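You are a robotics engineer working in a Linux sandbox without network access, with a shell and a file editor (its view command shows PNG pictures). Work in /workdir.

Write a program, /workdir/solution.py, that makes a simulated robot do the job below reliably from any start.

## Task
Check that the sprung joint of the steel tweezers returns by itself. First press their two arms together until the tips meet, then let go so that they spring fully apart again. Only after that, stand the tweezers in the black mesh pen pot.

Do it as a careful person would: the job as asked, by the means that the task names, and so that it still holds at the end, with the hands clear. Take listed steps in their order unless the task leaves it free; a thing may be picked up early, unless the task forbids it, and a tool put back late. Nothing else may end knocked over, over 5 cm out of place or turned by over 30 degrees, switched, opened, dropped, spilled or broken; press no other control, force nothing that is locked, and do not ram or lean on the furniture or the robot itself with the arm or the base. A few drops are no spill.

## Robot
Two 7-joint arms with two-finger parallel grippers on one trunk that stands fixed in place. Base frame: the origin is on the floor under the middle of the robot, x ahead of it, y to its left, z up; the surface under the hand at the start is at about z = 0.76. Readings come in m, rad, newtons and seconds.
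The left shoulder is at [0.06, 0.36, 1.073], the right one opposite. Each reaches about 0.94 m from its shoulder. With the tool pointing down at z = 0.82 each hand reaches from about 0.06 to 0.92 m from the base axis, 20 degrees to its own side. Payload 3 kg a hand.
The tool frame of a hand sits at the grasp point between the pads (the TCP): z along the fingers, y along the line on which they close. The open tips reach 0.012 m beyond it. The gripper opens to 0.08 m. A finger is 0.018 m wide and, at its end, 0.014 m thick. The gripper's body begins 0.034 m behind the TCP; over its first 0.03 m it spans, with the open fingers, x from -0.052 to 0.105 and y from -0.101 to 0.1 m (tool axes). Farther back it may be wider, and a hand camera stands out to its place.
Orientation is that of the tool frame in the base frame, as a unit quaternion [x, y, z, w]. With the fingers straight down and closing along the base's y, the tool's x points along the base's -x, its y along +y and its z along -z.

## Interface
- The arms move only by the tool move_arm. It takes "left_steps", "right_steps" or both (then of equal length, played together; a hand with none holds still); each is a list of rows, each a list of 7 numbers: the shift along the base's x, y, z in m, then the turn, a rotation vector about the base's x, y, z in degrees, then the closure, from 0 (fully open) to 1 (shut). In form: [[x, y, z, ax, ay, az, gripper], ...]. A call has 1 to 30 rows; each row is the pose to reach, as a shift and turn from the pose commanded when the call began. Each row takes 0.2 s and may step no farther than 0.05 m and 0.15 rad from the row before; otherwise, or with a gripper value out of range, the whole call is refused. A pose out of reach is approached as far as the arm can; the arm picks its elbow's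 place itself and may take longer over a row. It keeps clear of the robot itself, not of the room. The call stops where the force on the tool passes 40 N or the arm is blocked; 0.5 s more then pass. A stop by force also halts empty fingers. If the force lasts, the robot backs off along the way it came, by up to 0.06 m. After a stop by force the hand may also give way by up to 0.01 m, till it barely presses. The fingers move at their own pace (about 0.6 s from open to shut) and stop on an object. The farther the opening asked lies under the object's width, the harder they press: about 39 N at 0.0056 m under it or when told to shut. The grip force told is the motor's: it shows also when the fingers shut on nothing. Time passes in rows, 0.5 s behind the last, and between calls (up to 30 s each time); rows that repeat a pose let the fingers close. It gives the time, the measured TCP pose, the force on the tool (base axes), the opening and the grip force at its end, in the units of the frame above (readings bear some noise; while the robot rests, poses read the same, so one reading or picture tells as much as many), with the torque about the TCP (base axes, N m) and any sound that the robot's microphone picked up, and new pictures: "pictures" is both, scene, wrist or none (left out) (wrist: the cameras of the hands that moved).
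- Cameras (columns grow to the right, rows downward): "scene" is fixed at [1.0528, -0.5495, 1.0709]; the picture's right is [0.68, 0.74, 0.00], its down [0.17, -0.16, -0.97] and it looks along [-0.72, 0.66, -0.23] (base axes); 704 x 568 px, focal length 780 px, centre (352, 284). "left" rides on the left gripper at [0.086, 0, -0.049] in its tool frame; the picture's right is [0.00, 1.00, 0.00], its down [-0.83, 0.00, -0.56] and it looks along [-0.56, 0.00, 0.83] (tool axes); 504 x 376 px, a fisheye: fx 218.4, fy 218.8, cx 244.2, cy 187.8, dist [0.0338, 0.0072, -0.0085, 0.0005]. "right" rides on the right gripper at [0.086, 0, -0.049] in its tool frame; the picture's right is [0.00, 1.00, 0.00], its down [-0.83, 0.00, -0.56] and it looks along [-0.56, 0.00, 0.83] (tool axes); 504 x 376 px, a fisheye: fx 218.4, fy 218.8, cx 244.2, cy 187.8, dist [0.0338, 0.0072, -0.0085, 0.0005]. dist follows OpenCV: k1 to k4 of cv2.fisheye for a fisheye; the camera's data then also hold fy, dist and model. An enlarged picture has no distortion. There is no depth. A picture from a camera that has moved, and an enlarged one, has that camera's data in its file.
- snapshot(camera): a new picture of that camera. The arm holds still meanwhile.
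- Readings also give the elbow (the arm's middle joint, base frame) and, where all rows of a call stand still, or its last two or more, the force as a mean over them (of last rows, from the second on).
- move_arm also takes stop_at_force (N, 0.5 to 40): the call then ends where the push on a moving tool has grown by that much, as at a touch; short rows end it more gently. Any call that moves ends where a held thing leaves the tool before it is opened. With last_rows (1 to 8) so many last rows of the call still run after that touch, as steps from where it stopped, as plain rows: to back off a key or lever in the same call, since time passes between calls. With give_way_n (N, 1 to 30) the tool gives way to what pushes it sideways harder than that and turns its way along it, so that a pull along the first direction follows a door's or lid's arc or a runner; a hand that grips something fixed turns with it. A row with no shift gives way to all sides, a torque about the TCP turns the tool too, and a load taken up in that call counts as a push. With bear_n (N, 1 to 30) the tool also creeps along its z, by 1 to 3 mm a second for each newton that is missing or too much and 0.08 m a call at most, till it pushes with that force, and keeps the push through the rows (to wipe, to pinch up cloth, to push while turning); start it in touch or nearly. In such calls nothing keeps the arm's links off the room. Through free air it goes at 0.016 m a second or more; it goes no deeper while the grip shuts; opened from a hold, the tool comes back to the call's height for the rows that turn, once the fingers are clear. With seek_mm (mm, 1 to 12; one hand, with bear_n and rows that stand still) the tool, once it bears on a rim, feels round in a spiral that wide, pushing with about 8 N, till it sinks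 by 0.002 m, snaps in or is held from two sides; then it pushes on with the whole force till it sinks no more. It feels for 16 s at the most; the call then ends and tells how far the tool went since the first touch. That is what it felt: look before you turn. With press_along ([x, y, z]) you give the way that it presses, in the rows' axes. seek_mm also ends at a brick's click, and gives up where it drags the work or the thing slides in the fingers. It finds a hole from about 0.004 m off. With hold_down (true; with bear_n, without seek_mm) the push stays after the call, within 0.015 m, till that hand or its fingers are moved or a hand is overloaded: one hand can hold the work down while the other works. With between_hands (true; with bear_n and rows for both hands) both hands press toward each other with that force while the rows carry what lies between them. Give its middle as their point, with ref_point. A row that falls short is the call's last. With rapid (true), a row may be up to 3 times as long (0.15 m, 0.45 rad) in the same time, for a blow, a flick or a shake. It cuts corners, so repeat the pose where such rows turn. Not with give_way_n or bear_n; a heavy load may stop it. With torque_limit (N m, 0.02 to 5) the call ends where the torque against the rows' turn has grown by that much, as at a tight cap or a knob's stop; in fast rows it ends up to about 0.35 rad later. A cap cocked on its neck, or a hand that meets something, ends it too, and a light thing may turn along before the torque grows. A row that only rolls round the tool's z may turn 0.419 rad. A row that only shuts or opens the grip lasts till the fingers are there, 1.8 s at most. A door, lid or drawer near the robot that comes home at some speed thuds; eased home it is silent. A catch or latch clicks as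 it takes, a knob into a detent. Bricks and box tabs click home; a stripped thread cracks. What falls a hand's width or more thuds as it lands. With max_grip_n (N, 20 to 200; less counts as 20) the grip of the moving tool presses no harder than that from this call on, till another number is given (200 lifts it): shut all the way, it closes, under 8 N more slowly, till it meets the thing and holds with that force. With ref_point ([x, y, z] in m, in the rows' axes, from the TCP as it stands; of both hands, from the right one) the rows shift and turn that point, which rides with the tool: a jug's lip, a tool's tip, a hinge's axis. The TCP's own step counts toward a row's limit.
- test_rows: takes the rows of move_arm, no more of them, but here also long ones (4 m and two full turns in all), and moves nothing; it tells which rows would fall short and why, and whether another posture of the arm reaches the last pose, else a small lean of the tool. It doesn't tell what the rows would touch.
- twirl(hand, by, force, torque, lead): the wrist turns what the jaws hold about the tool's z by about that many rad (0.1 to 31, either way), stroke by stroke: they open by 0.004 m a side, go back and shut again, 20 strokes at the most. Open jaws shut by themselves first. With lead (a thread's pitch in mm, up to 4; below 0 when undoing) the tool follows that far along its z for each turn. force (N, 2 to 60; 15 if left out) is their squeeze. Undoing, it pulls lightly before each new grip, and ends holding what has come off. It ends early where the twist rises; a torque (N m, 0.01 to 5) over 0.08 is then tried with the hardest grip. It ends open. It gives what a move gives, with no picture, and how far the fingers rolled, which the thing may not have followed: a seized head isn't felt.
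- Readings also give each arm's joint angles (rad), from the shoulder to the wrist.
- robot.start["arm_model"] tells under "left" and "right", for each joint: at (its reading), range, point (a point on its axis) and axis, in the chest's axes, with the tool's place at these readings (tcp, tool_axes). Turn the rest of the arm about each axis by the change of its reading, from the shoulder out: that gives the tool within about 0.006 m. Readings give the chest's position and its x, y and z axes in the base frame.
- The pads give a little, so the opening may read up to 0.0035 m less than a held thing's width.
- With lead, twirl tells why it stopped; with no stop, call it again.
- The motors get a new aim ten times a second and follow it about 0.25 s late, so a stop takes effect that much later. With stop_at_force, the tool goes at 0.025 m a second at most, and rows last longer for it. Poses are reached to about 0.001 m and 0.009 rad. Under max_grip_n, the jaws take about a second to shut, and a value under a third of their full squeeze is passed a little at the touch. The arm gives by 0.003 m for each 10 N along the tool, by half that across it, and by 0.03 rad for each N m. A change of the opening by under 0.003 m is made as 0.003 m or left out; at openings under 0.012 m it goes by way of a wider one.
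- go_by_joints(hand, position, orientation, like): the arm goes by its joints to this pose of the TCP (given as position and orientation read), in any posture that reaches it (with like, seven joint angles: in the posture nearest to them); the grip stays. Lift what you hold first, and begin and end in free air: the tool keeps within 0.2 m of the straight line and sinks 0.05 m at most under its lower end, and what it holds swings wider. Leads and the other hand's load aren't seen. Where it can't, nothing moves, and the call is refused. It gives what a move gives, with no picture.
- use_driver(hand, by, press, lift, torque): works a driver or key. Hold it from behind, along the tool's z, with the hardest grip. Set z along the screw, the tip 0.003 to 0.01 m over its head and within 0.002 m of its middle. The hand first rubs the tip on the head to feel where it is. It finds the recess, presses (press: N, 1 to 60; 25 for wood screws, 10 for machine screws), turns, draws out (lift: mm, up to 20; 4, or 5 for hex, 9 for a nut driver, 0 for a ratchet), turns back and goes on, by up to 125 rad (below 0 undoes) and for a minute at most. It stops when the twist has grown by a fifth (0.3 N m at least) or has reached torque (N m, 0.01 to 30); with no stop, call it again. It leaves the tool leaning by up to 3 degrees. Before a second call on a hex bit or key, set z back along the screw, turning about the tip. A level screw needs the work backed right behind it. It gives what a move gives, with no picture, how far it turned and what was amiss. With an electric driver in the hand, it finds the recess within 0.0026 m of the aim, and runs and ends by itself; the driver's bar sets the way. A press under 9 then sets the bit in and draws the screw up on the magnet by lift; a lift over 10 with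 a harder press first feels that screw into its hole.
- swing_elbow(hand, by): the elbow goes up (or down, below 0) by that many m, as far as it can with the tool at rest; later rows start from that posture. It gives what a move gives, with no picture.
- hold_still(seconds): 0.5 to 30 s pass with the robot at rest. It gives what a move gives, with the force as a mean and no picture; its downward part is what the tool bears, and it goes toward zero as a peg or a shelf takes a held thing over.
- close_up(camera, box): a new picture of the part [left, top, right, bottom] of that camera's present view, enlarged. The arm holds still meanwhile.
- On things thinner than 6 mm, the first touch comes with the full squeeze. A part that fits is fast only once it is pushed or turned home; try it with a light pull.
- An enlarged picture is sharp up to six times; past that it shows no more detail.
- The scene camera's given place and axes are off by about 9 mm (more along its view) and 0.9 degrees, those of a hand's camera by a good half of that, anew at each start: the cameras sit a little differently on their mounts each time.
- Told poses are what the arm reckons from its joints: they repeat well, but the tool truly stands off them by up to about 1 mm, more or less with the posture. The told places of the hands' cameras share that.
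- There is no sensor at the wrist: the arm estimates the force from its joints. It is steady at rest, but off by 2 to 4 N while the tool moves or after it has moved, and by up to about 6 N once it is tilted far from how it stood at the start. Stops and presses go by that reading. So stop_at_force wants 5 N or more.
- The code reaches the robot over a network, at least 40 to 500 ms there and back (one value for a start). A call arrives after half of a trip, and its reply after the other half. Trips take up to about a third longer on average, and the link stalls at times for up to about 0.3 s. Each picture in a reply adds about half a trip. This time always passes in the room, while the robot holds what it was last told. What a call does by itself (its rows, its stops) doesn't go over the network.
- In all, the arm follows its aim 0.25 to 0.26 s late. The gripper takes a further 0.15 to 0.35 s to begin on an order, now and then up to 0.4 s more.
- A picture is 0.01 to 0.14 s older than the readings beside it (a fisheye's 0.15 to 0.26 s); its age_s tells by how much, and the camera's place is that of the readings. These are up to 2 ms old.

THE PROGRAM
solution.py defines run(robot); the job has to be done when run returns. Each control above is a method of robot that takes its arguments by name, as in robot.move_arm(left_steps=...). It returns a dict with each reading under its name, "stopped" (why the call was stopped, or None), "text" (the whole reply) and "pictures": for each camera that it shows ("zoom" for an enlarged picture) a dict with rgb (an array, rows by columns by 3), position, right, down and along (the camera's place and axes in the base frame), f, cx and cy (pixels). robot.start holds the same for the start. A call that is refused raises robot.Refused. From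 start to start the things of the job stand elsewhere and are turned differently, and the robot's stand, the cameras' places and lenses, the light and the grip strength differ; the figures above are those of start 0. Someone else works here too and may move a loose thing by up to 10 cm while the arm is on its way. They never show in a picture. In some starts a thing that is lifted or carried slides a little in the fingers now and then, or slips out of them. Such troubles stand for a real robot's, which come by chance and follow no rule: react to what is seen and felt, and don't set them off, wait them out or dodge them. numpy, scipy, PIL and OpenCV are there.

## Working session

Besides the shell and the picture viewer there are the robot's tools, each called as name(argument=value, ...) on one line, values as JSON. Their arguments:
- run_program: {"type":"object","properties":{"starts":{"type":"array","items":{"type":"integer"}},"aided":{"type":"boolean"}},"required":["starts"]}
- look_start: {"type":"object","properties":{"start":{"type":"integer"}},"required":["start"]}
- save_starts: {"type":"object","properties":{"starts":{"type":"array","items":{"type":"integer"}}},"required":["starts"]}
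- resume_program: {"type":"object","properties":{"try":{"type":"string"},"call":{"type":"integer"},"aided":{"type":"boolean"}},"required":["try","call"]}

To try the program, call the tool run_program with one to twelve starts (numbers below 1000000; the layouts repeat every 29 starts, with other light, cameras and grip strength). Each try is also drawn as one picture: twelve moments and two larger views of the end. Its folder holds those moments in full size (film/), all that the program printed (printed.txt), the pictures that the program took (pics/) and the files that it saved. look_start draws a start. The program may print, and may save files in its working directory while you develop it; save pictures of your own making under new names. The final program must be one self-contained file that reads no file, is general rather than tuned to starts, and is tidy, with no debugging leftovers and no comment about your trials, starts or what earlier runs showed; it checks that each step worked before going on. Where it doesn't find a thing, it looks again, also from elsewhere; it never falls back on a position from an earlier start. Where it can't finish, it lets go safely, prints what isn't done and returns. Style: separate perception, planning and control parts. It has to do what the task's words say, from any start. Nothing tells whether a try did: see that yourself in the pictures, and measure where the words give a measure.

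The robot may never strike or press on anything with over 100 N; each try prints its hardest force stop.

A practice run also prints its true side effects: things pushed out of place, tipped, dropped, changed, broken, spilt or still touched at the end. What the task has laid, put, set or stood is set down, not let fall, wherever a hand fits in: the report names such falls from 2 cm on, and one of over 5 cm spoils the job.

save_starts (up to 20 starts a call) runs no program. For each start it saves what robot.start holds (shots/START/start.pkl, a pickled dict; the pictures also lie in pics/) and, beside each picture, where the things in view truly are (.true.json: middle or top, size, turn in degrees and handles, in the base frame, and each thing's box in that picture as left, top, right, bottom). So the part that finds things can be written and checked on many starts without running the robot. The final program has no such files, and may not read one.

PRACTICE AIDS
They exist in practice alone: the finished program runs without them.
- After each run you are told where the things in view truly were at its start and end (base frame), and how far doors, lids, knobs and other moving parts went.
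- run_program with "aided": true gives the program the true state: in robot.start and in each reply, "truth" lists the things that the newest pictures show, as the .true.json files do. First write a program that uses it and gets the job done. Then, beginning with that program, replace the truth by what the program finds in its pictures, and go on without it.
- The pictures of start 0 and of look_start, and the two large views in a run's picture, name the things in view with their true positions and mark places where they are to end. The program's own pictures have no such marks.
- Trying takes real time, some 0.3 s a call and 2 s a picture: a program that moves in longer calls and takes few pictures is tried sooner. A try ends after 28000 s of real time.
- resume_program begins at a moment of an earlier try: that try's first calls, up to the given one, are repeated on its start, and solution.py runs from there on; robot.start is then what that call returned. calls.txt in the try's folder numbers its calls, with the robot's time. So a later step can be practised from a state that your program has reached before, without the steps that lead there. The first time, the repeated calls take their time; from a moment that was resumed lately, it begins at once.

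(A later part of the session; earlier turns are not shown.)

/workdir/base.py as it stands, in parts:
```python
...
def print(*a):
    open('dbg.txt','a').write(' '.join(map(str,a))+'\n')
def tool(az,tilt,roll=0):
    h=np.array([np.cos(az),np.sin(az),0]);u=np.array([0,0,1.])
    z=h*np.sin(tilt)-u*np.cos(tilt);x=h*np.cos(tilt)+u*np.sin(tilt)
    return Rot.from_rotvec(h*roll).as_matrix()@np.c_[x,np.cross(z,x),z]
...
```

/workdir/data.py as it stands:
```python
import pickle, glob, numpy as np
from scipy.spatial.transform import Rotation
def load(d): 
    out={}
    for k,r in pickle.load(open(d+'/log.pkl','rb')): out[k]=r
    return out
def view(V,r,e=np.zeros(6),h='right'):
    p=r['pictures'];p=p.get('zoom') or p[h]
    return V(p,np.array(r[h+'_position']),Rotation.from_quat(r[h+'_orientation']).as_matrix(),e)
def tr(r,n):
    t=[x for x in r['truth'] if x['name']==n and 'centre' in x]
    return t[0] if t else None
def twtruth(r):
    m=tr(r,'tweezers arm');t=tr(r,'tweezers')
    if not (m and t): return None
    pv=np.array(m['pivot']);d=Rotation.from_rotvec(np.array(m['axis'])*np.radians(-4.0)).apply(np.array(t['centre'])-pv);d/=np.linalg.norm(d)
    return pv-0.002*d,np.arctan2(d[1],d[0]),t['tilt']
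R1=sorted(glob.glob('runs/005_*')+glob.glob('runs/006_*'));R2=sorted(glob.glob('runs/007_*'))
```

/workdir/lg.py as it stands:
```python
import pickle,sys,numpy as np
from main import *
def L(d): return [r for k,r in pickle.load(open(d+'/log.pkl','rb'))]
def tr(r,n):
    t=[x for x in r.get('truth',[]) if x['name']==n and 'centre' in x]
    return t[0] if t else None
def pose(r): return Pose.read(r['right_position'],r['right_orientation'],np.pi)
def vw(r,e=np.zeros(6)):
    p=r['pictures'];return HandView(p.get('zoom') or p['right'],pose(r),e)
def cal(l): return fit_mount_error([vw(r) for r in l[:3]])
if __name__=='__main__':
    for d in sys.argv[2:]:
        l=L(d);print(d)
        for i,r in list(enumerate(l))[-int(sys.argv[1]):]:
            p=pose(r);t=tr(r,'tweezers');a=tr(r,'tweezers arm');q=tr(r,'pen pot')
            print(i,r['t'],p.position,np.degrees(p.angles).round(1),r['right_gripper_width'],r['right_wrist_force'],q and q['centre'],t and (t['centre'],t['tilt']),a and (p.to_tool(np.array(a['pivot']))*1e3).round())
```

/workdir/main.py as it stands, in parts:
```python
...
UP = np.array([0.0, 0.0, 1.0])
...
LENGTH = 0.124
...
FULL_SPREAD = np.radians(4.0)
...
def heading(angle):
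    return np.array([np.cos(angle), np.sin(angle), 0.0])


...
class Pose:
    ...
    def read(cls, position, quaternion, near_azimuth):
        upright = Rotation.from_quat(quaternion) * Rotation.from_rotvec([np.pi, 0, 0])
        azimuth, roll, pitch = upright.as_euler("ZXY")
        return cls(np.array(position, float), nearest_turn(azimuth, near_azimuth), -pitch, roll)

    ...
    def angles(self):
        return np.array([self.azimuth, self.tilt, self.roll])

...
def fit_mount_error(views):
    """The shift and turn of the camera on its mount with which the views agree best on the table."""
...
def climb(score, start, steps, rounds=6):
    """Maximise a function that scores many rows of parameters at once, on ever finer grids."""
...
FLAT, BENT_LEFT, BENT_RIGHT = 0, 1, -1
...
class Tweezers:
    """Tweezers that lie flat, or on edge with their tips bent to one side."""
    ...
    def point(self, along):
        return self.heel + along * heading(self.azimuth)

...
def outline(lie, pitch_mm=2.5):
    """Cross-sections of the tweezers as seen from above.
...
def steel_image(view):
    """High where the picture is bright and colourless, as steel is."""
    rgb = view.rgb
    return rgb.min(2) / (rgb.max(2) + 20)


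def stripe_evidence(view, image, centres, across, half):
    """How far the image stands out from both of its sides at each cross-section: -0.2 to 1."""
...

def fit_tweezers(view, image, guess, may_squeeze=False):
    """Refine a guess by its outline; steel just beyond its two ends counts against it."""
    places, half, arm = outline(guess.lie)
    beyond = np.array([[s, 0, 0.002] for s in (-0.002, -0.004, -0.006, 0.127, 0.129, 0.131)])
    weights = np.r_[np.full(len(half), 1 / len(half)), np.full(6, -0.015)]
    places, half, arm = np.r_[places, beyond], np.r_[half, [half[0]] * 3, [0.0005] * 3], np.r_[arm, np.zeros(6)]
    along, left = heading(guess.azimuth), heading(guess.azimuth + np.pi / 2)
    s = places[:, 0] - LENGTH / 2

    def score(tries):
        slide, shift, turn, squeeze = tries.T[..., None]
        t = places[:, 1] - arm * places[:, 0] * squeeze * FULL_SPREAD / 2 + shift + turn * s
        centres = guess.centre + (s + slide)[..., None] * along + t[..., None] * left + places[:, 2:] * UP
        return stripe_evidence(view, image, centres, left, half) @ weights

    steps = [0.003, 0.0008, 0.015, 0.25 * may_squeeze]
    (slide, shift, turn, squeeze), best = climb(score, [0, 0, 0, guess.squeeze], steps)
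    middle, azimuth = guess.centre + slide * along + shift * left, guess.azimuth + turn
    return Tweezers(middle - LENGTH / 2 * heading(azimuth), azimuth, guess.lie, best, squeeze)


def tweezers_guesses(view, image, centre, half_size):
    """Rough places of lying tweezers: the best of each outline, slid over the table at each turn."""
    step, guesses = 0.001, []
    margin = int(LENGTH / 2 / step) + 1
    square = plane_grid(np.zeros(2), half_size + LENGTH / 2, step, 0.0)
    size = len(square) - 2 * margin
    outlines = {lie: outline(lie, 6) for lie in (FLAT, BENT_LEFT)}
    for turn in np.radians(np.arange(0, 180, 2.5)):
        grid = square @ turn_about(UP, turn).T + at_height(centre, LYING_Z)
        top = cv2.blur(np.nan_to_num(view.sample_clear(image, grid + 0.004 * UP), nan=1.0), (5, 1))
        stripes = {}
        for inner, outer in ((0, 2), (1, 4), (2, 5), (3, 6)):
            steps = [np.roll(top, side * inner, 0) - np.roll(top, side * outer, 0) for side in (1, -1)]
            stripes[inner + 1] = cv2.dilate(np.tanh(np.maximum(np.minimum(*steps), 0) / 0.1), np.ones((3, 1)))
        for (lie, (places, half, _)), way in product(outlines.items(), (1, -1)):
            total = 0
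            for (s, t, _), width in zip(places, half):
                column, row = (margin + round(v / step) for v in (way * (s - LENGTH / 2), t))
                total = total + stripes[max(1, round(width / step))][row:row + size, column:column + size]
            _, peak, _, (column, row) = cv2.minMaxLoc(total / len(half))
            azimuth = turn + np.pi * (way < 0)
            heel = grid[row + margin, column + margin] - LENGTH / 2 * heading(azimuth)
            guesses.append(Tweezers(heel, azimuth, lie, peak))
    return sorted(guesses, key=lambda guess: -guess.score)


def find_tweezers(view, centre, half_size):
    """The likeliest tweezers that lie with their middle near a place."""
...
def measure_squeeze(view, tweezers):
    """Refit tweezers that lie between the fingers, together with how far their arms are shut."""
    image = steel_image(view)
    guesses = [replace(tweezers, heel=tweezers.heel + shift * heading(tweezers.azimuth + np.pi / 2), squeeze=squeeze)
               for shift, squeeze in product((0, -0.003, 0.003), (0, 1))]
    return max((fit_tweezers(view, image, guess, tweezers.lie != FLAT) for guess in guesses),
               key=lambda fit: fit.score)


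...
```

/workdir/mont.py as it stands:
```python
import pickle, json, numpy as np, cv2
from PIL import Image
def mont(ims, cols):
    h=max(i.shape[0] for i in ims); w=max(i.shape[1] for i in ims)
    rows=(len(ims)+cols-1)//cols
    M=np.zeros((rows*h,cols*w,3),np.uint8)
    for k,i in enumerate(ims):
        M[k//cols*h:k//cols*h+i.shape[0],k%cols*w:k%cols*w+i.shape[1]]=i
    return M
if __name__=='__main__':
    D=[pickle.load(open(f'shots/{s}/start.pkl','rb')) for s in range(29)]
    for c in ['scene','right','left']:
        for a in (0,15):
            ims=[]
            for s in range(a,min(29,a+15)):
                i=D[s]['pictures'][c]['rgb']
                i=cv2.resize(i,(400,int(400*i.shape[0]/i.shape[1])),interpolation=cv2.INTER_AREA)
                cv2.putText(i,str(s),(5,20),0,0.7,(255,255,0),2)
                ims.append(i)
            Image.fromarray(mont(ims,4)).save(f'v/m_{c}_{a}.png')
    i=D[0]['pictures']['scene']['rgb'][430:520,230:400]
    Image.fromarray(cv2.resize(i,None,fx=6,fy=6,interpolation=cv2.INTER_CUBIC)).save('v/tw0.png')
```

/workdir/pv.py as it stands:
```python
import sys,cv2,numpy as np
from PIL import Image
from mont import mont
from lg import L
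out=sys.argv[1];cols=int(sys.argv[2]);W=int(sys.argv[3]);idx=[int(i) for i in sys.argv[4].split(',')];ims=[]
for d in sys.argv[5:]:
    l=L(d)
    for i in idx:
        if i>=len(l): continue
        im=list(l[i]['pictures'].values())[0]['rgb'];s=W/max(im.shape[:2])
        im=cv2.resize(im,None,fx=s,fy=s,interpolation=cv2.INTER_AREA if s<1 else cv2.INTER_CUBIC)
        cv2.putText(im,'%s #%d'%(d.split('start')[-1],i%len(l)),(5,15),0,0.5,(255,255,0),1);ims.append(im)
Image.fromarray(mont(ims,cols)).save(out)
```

```bash
cd /workdir && cat > t9.py <<'EOF'
from lg import *; import glob,time,main
np.set_printoptions(suppress=True,linewidth=150)
for d in sorted(glob.glob('runs/010_*')):
    l=L(d);s=d
    for idx in ([5,6,7],[6,7],[1,5,6,7],[5,6,7,8],[1,2,6,7]):
        vs=[vw(l[i]) for i in idx];e=fit_mount_error(vs)
        v=vw(l[8],e);g=find_tweezers(vw(l[7],e),pose(l[7]).position,0.02);m=measure_squeeze(v,g)
        s+=' | d%.1f sq%.2f %s'%(e[:3]@[-.56,0,.83]*1e3,m.squeeze,(g.heel[:2]*1e3).round(1))
    print(s)
from data import load,R1,twtruth
for d in R1:
    l=load(d);s=d[9:];T=twtruth(l['sq_over'])
    for idx in (['start','top180z','topz'],['top180z','topz','sq_over'],['top180','top','sq_over']):
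        vs=[vw(l[i]) for i in idx];e=fit_mount_error(vs)
        g=find_tweezers(vw(l['pick_over'],e),pose(l['pick_over']).position+[0,0.03,0],0.02);m=measure_squeeze(vw(l['astride'],e),g);T=twtruth(l['pick_over']);x=g.heel-T[0]
        s+=' | d%.1f sq%.2f lie%d e %.1f %.1f'%(e[:3]@[-.56,0,.83]*1e3,m.squeeze,g.lie,x@heading(T[1])*1e3,x@heading(T[1]+np.pi/2)*1e3)
    print(s)
EOF
python3 t9.py
```

```text
runs/010_start101 | d-0.2 sq-0.03 [ 579.9 -215.7] | d-0.2 sq-0.04 [ 581.  -215.5] | d-0.4 sq-0.02 [ 581.6 -217. ] | d-0.3 sq-0.03 [ 579.9 -215.7] | d-1.2 sq-0.01 [ 579.8 -216.2]
runs/010_start202 | d9.3 sq-0.01 [ 581.1 -115.3] | d9.0 sq0.00 [ 580.5 -118.9] | d6.5 sq-0.02 [ 580.7 -118. ] | d8.9 sq0.01 [ 580.9 -115.6] | d9.4 sq0.00 [ 581.  -116.5]
runs/010_start303 | d-0.2 sq-0.02 [ 582.7 -266.4] | d0.5 sq-0.06 [ 579.4 -269.1] | d-3.5 sq-0.11 [ 580.9 -268.1] | d0.1 sq-0.05 [ 582.5 -266.5] | d-0.9 sq-0.04 [ 579.7 -266.6]
runs/010_start404 | d2.7 sq0.02 [ 579.9 -215.2] | d2.8 sq0.02 [ 580.9 -215.1] | d2.0 sq-0.04 [ 580.7 -215.9] | d1.9 sq-0.01 [ 580.2 -215.8] | d1.9 sq-0.05 [ 579.9 -215.8]
runs/010_start505 | d4.1 sq-0.01 [ 580.6 -114.9] | d3.9 sq-0.00 [ 580.6 -117.6] | d1.3 sq-0.04 [ 579.8 -117.8] | d4.5 sq-0.01 [ 580.5 -114.4] | d4.0 sq0.00 [ 580.5 -115.8]
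runs/010_start606 | d1.9 sq-0.01 [ 581.4 -216.5] | d2.1 sq-0.01 [ 585.8 -222.5] | d-2.8 sq-0.09 [ 581.3 -215.7] | d2.3 sq0.01 [ 581.9 -216.8] | d0.5 sq-0.06 [ 579.8 -217.9]
start0 | d5.6 sq0.07 lie1 e -1.4 -0.3 | d4.1 sq0.01 lie1 e -0.6 0.7 | d2.5 sq-0.01 lie1 e 0.5 2.1
start1 | d5.5 sq0.01 lie1 e -0.6 0.4 | d6.3 sq0.01 lie1 e -1.3 0.2 | d3.9 sq-0.04 lie1 e 0.1 -0.3
start22 | d4.8 sq-0.01 lie1 e -0.0 0.4 | d5.7 sq0.00 lie1 e 0.0 0.4 | d3.6 sq-0.06 lie1 e 2.4 2.0
start26 | d7.9 sq-0.06 lie1 e -1.0 0.5 | d9.3 sq-0.01 lie1 e -0.7 0.8 | d7.4 sq-0.09 lie1 e 1.6 1.6
start10 | d-8.8 sq-0.06 lie1 e 0.3 -0.1 | d-2.8 sq0.05 lie1 e -2.2 2.1 | d3.1 sq0.15 lie1 e 2.1 3.7
start11 | d7.5 sq0.00 lie1 e 0.7 -0.2 | d6.7 sq-0.03 lie1 e 1.9 -0.1 | d-31.9 sq0.02 lie1 e 13.0 8.5
start12 | d5.8 sq0.00 lie1 e -0.9 -0.0 | d7.9 sq0.02 lie1 e -2.0 0.4 | d4.5 sq-0.03 lie1 e -0.2 1.5
start13 | d0.1 sq-0.01 lie1 e 2.0 1.4 | d0.3 sq-0.01 lie1 e 2.3 2.2 | d-1.1 sq-0.06 lie1 e 3.2 2.2
start2 | d1.0 sq-0.03 lie1 e -1.1 1.5 | d1.4 sq-0.02 lie1 e -0.7 1.2 | d-1.3 sq-0.09 lie1 e 0.2 0.7
start3 | d4.4 sq-0.06 lie1 e 0.7 1.2 | d4.9 sq-0.06 lie1 e 1.5 0.4 | d2.8 sq-0.09 lie1 e 2.5 0.4
start4 | d15.3 sq-0.01 lie1 e 0.3 0.8 | d12.9 sq-0.03 lie1 e 1.7 0.9 | d12.1 sq-0.06 lie1 e 1.0 2.4
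start5 | d-15.1 sq-0.12 lie1 e 2.1 1.0 | d-7.1 sq0.07 lie1 e -0.1 3.2 | d-9.5 sq0.04 lie1 e 1.0 3.1
start6 | d8.7 sq-0.08 lie1 e 1.1 1.0 | d11.2 sq0.01 lie1 e 2.3 0.6 | d10.1 sq-0.08 lie1 e 1.8 1.4
start7 | d0.4 sq-0.04 lie1 e -0.5 1.0 | d1.4 sq-0.01 lie1 e 0.2 1.1 | d11.0 sq0.17 lie1 e 0.4 2.1
start8 | d-3.9 sq-0.03 lie1 e 0.0 0.7 | d2.3 sq0.06 lie1 e -0.0 3.7 | d93.8 sq0.00 lie0 e 53.1 47.2
start9 | d3.2 sq0.01 lie1 e 1.3 1.4 | d3.2 sq0.01 lie1 e 2.1 1.1 | d-134.5 sq0.00 lie0 e 10.3 13.7
```

```bash
cd /workdir && python3 - <<'EOF'
s=open('main.py').read()
def between(a,b,new):
    global s
    i=s.index(a);j=s.index(b,i);s=s[:i]+new+s[j:]
between('def fit_tweezers','def tweezers_guesses','''def fit_tweezers(view, image, guess, free=()):
    """Refine a guess by its outline; steel just beyond its two ends counts against it.

    Its place and azimuth are always fitted; "squeeze" and "nearer" (toward the camera) if named."""
    places, half, arm = outline(guess.lie)
    beyond = np.array([[s, 0, 0.002] for s in (-0.002, -0.004, -0.006, 0.127, 0.129, 0.131)])
    weights = np.r_[np.full(len(half), 1 / len(half)), np.full(6, -0.015)]
    places, half, arm = np.r_[places, beyond], np.r_[half, [half[0]] * 3, [0.0005] * 3], np.r_[arm, np.zeros(6)]
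    along, left = heading(guess.azimuth), heading(guess.azimuth + np.pi / 2)
    to_camera = (view.origin - guess.centre) / (view.origin - guess.centre)[2]
    s = places[:, 0] - LENGTH / 2

    def score(tries):
        slide, shift, turn, squeeze, nearer = tries.T[..., None, None]
        t = places[:, 1:2] - (arm * places[:, 0])[:, None] * squeeze * FULL_SPREAD / 2 + shift + turn * s[:, None]
        centres = guess.centre + (s[:, None] + slide) * along + t * left + places[:, 2:] * UP + nearer * to_camera
        return stripe_evidence(view, image, centres, left, half) @ weights

    steps = [0.003, 0.0008, 0.015, 0.25 * ("squeeze" in free), 0.004 * ("nearer" in free)]
    (slide, shift, turn, squeeze, nearer), best = climb(score, [0, 0, 0, guess.squeeze, 0], steps)
    centre, azimuth = guess.centre + slide * along + shift * left + nearer * to_camera, guess.azimuth + turn
    return Tweezers(centre - LENGTH / 2 * heading(azimuth), azimuth, guess.lie, best, squeeze)


''')
s=s.replace('''    return max((fit_tweezers(view, image, guess, tweezers.lie != FLAT) for guess in guesses),
               key=lambda fit: fit.score)
''','''    free = () if tweezers.lie == FLAT else ("squeeze",)
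    return max((fit_tweezers(view, image, guess, free) for guess in guesses), key=lambda fit: fit.score)


def height_error(view, tweezers):
    """How much lower the camera is than it seems, going by the known size of the tweezers."""
    image = steel_image(view)
    guesses = [replace(tweezers, heel=tweezers.point(slide), lie=lie)
               for slide, lie in product((-0.005, 0.005), (FLAT, BENT_LEFT, BENT_RIGHT))]
    best = max((fit_tweezers(view, image, guess, ("nearer",)) for guess in guesses), key=lambda fit: fit.score)
    height_error.best=best
    return best.heel[2] - tweezers.heel[2]
''')
open('main.py','w').write(s)
EOF
cat > t9.py <<'EOF'
from lg import *; import glob,time,main
from data import load,R1,twtruth
np.set_printoptions(suppress=True,linewidth=150)
def test(name,cv,over,astr,T=None):
    e0=fit_mount_error([vw(r) for r in cv]);s=name+' d%.1f'%(e0[:3]@[-.56,0,.83]*1e3)
    for add in (0,0.008,-0.008):
        e=e0.copy();e[:3]+=add*np.array([-.56,0,.83])
        v=vw(over,e);g=find_tweezers(v,v.origin,0.02);t=time.time();h=height_error(v,g);t=time.time()-t
        e[:3]+=-h*UP@v.tool.axes
        v=vw(over,e);g=find_tweezers(v,v.origin,0.02)
        s+=' | d%.1f sc%.2f lie%d'%(e[:3]@[-.56,0,.83]*1e3,g.score,g.lie)
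        if add==0:
            s+=' sq%.2f'%measure_squeeze(vw(astr,e),g).squeeze
            if T: x=g.heel-T[0];s+=' e %.1f %.1f'%(x@heading(T[1])*1e3,x@heading(T[1]+np.pi/2)*1e3)
    print(s,'%.1fs'%t)
for d in sorted(glob.glob('runs/010_*')):
    l=L(d);test(d[9:],l[:3],l[11],l[10])
for d in R1:
    l=load(d);test(d[9:],[l[k] for k in ('start','top180z','topz')],l['pick_over'],l['astride'],twtruth(l['pick_over']))
EOF
python3 t9.py
```

```text
start101 d-1.4 | d-3.2 sc0.99 lie1 sq-0.03 | d-3.2 sc0.99 lie1 | d-3.4 sc0.99 lie1 0.2s
start202 d5.4 | d5.4 sc0.99 lie1 sq-0.05 | d5.5 sc0.99 lie1 | d5.4 sc0.99 lie1 0.2s
start303 d-1.7 | d-3.6 sc0.99 lie1 sq-0.07 | d-3.6 sc0.99 lie1 | d-3.6 sc0.99 lie1 0.2s
start404 d-0.7 | d-0.7 sc0.99 lie1 sq-0.08 | d-0.8 sc0.99 lie1 | d-0.9 sc0.99 lie1 0.2s
start505 d-0.2 | d0.2 sc0.99 lie1 sq-0.05 | d2.7 sc1.00 lie1 | d0.3 sc0.99 lie1 0.2s
start606 d-7.5 | d-1.6 sc0.99 lie1 sq-0.07 | d-0.4 sc0.99 lie1 | d-4.7 sc0.95 lie1 0.2s
start0 d5.6 | d0.3 sc0.99 lie1 sq-0.06 e -1.1 0.1 | d0.3 sc0.99 lie1 | d0.4 sc0.99 lie1 0.3s
start1 d5.5 | d3.0 sc0.99 lie1 sq-0.04 e 0.6 0.4 | d3.1 sc0.99 lie1 | d3.0 sc0.99 lie1 0.3s
start22 d4.8 | d2.2 sc0.99 lie1 sq-0.07 e -0.3 0.5 | d2.1 sc0.99 lie1 | d2.1 sc0.99 lie1 0.3s
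start26 d7.9 | d5.8 sc0.98 lie1 sq-0.14 e 0.0 0.8 | d6.6 sc0.98 lie1 | d6.7 sc0.98 lie1 0.3s
start10 d-8.8 | d-10.2 sc0.98 lie1 sq-0.06 e -0.4 -0.1 | d-10.2 sc0.98 lie1 | d-10.2 sc0.98 lie1 0.3s
start11 d7.5 | d5.9 sc0.98 lie1 sq-0.04 e 1.3 -0.1 | d5.7 sc0.98 lie1 | d5.8 sc0.98 lie1 0.3s
start12 d5.8 | d5.1 sc0.99 lie1 sq-0.03 e -1.2 -0.1 | d5.2 sc0.99 lie1 | d5.2 sc0.99 lie1 0.3s
start13 d0.1 | d-2.6 sc0.99 lie1 sq-0.08 e 1.6 1.5 | d-2.7 sc0.99 lie1 | d-2.7 sc0.99 lie1 0.3s
start2 d1.0 | d-0.9 sc0.97 lie1 sq-0.08 e -0.3 1.2 | d-1.0 sc0.97 lie1 | d-0.0 sc0.97 lie1 0.3s
start3 d4.4 | d1.5 sc0.98 lie1 sq-0.10 e 1.9 1.3 | d1.6 sc0.98 lie1 | d1.5 sc0.98 lie1 0.3s
start4 d15.3 | d11.8 sc0.98 lie1 sq-0.06 e 0.2 0.9 | d11.8 sc0.98 lie1 | d12.0 sc0.98 lie1 0.3s
start5 d-15.1 | d-13.8 sc0.98 lie1 sq-0.06 e 2.7 0.9 | d-13.9 sc0.98 lie1 | d-15.7 sc0.98 lie1 0.3s
start6 d8.7 | d9.2 sc0.99 lie1 sq-0.08 e 1.4 1.1 | d9.1 sc0.99 lie1 | d9.0 sc0.99 lie1 0.3s
start7 d0.4 | d-0.7 sc0.96 lie1 sq-0.06 e -0.3 1.0 | d-0.7 sc0.96 lie1 | d-0.5 sc0.96 lie1 0.3s
start8 d-3.9 | d-4.6 sc0.99 lie1 sq-0.06 e -0.4 0.6 | d-4.4 sc0.99 lie1 | d-4.5 sc0.99 lie1 0.3s
start9 d3.2 | d0.6 sc0.99 lie1 sq-0.05 e 2.4 1.5 | d0.6 sc0.99 lie1 | d0.7 sc0.99 lie1 0.3s
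```

```bash
cd /workdir && cat > t10.py <<'EOF'
from lg import *
from data import load,R1,twtruth
np.set_printoptions(suppress=True,linewidth=170)
def st(r,h):
    m=tr(r,'tweezers arm');t=tr(r,'tweezers');P=np.array(tr(r,'pen pot')['centre'])
    if not(m and t): return '-'
    pv=np.array(m['pivot']);d=Rotation.from_rotvec(np.array(m['axis'])*np.radians(-4.0)).apply(np.array(t['centre'])-pv);d/=np.linalg.norm(d)
    tip=pv+0.121*d-P;l=np.cross(UP,h)
    return 'lean %2.0f tip(%3.0f %3.0f) ax%3.0f'%(np.degrees(np.arccos(-d[2])),tip@h*1e3,tip@l*1e3,np.degrees(np.arccos(abs(np.array(m['axis'])@h))))
for d in R1[4:]:
    l=load(d);p=pose(l['down']);h=heading(p.azimuth)
    print(d[14:],np.degrees(p.angles[1:]).round(),round(p.position[2],4),' | '.join(st(l[k],h) for k in ('down','free','end')))
for d in ('runs/009_start22','runs/009_start23','runs/009_start27'):
    l=L(d);p=pose(l[-3]);h=heading(p.azimuth);print(d[14:],st(l[-3],h),'|',st(l[-2],h),'|',st(l[-1],h))
EOF
python3 t10.py
```

```text
10 [-43.  -3.] 0.86 lean  9 tip(-12  -6) ax  7 | lean 12 tip(-12  -0) ax 14 | lean 12 tip(-12  -0) ax 14
11 [-48.  -0.] 0.8599 lean  7 tip(-13  -1) ax  7 | lean 18 tip( -8  16) ax 28 | lean 34 tip( -5  33) ax 87
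12 [-48.  -3.] 0.859 lean  9 tip(-12  -7) ax  6 | lean 13 tip(-11   2) ax 14 | lean 13 tip(-11   2) ax 14
13 [-43.  -3.] 0.8594 lean 11 tip( -5  -6) ax 10 | lean 24 tip(  9   6) ax 51 | lean 24 tip(  9   6) ax 51
2 [-43.  -0.] 0.8572 lean 13 tip( -6  -3) ax 13 | lean 18 tip( -2   5) ax 17 | lean 18 tip( -2   5) ax 17
3 [-43.  -0.] 0.8632 lean 12 tip( -4  -0) ax 11 | lean 16 tip( -4  -2) ax 29 | lean 16 tip( -4  -2) ax 29
4 [-43.  -3.] 0.8594 lean 13 tip( -4  -5) ax 10 | lean 17 tip( -4   3) ax 17 | lean 17 tip( -4   3) ax 17
5 [-48.   0.] 0.8609 lean  1 tip(-25  -0) ax  5 | lean  8 tip(-25  11) ax  4 | lean 34 tip(-29  12) ax 33
6 [-43.  -3.] 0.8606 lean  9 tip(-11  -7) ax  8 | lean 12 tip(-11   1) ax 16 | lean 12 tip(-11   1) ax 16
7 [-48.  -0.] 0.8605 lean  0 tip(-24  -1) ax  3 | lean  8 tip(-22  11) axnan | lean 35 tip(-25  22) ax 42
8 [-43.  -3.] 0.8591 lean 13 tip( -5  -6) ax 13 | lean 20 tip(  3   3) ax 32 | lean 20 tip(  3   3) ax 32
9 [-43.   0.] 0.8612 lean  8 tip(-11  -1) ax  9 | lean 18 tip( -7  16) ax 22 | lean 27 tip( -7  14) ax  8
22 lean 12 tip( -0  -1) ax 11 | lean 20 tip(  1  -0) ax 27 | lean 20 tip(  1  -0) ax 27
23 lean 13 tip( -3  -3) ax 13 | lean 33 tip( 25  11) ax 70 | lean 33 tip( 25  11) ax 70
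27 lean 12 tip( -5  -1) ax 13 | lean 17 tip( -3   7) ax 30 | lean 17 tip( -3   7) ax 30/workdir/t10.py:9: RuntimeWarning: invalid value encountered in arccos
  return 'lean %2.0f tip(%3.0f %3.0f) ax%3.0f'%(np.degrees(np.arccos(-d[2])),tip@h*1e3,tip@l*1e3,np.degrees(np.arccos(abs(np.array(m['axis'])@h))))
```

```bash
cd /workdir && python3 pv.py v/a.png 3 504 -4 runs/010_*
```

```text
(no output)
```

View /workdir/v/a.png

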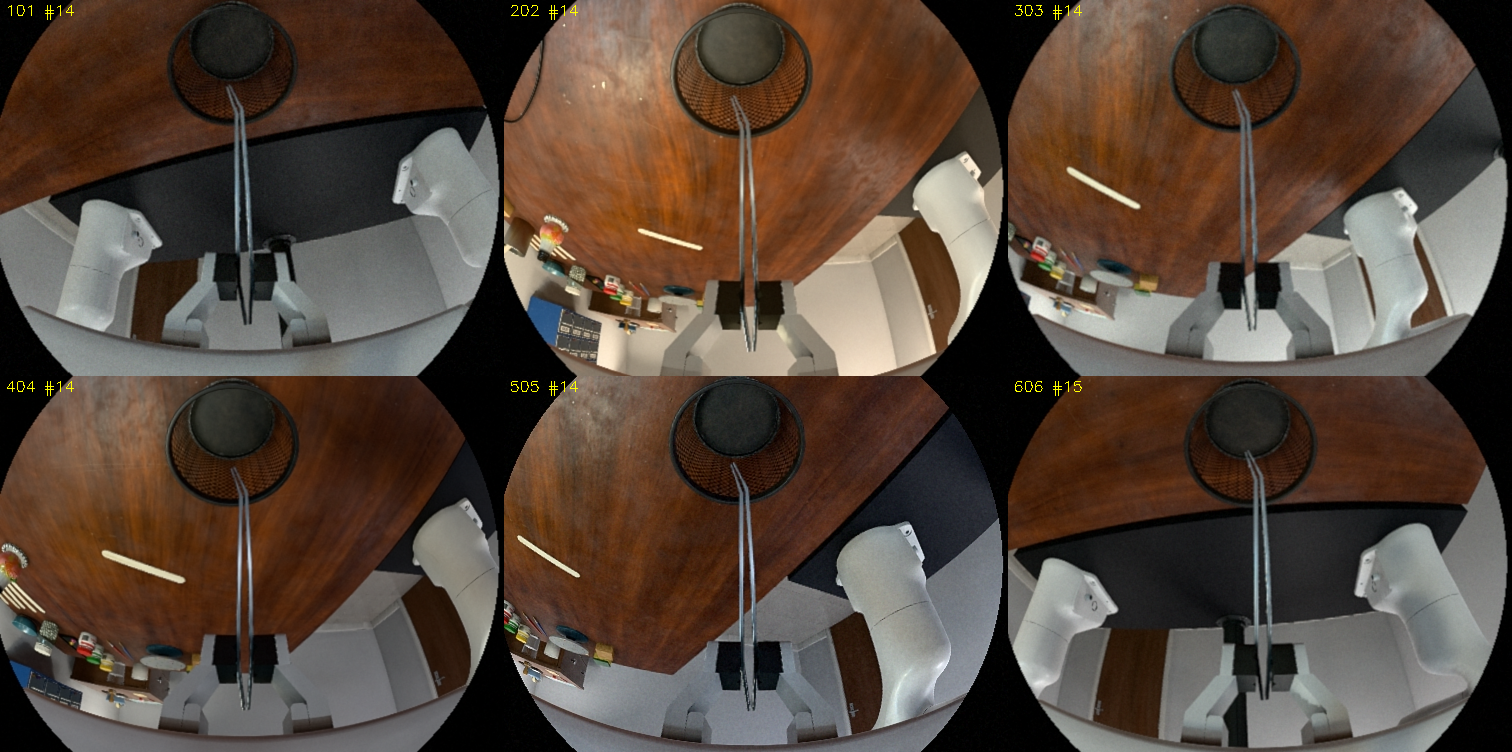

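```bash
cd /workdir; ls; wc -l main.py; cat mk.sh; cat devlog.py
```

```text
aided1.py
aided2.py
base.py
cal.pkl
data.py
devlog.py
drop.py
dropsum.py
kin.py
lg.py
main.py
mk.sh
mont.py
p1.py
p2.py
p3.py
pics
pv.py
reach.py
runs
sh2.py
shots
show.py
solution.py
start0
summ.py
t1.py
t10.py
t2.py
t3.py
t4.py
t5.py
t6.py
t7.py
t8.py
t9.py
v
846 main.py
(cat main.py; echo; echo "DEV_FUNCS=['fit_mount_error','find_tweezers','measure_squeeze','heel_evidence','find_pot']+[n for n in ('measure_hold',) if n in globals()];DEV_SKIP=['has_tweezers','travel','search','read_squeeze','see_tweezers']"; cat devlog.py) > solution.py
python3 -c "import solution"


# ---- development logging ----
import pickle as _pk, traceback as _tb, time as _time
_LOG=[];_T=[0.0]
def _d(*a): open('dbg.txt','a').write('%6.1f '%_T[0]+' '.join(map(str,a))+'\n')
def _f(x):
    if isinstance(x,Tweezers): return 'TW(%s az%.1f lie%d sc%.2f sq%.2f)'%(np.round(x.heel[:2]*1000,1),np.degrees(x.azimuth),x.lie,x.score,x.squeeze)
    if isinstance(x,Pot): return 'POT(%s sc%.2f)'%(np.round(x.centre[:2]*1000,1),x.score)
    if isinstance(x,np.ndarray): return str(np.round(x*1000,1))
    if isinstance(x,float): return '%.3f'%x
    if isinstance(x,Pose): return 'P(%s %s)'%(np.round(x.position*1000,1),np.round(np.degrees(x.angles),1))
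    if isinstance(x,(Placing,View,list)): return type(x).__name__
    return repr(x)[:200]
def _wrap(name):
    f=globals()[name]
    def g(*a,**k):
        t=_time.process_time();r=f(*a,**k);_d('   ',name,_f(r),'%.1fs'%(_time.process_time()-t),'pic',len(_LOG)-1);return r
    globals()[name]=g
for _n in DEV_FUNCS: _wrap(_n)
def _wrapm(cls,name):
    f=getattr(cls,name)
    def g(self,*a,**k):
        _d(name,*map(_f,a));r=f(self,*a,**k)
        if r is not None:_d(name,'->',_f(r))
        return r
    setattr(cls,name,g)
for _n in [n for n in vars(Job) if not n.startswith('_') and n not in DEV_SKIP]: _wrapm(Job,_n)
_run=run
class _Spy:
    def __init__(s,r): s.r=r;s.start=r.start;s.Refused=r.Refused;s.last=r.start;s.n=0;_LOG.append(('start',dict(r.start)))
    def __getattr__(s,n):
        def call(**k):
            r=getattr(s.r,n)(**k);s.n+=1
            if n=='move_arm':
                s.last=r;_T[0]=r['t']
                if r['stopped']: _d('      stop',s.n,r['stopped'][:110],r['right_position'],r['right_gripper_width'])
                if 'short' in r['text'] or 'sound' in r['text'] or 'heard' in r['text']: _d('      text',r['text'][-250:].replace('\n',' | '))
            elif n=='test_rows':
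                if 'every row is in reach' not in r['text']: _d('      test',r['text'][28:110].replace('\n',' | '))
            else:
                _LOG.append((n,{**s.last,**r,'call':s.n}))
                for x in r.get('truth',[]):
                    if x['name']=='tweezers' and 'centre' in x: _d('      truth tw',x['centre'],x['yaw'],x['tilt'])
            return r
        return call
def run(robot):
    try: _run(_Spy(robot))
    except Exception: _d(_tb.format_exc());raise
    finally: _pk.dump(_LOG,open('log.pkl','wb'))
```

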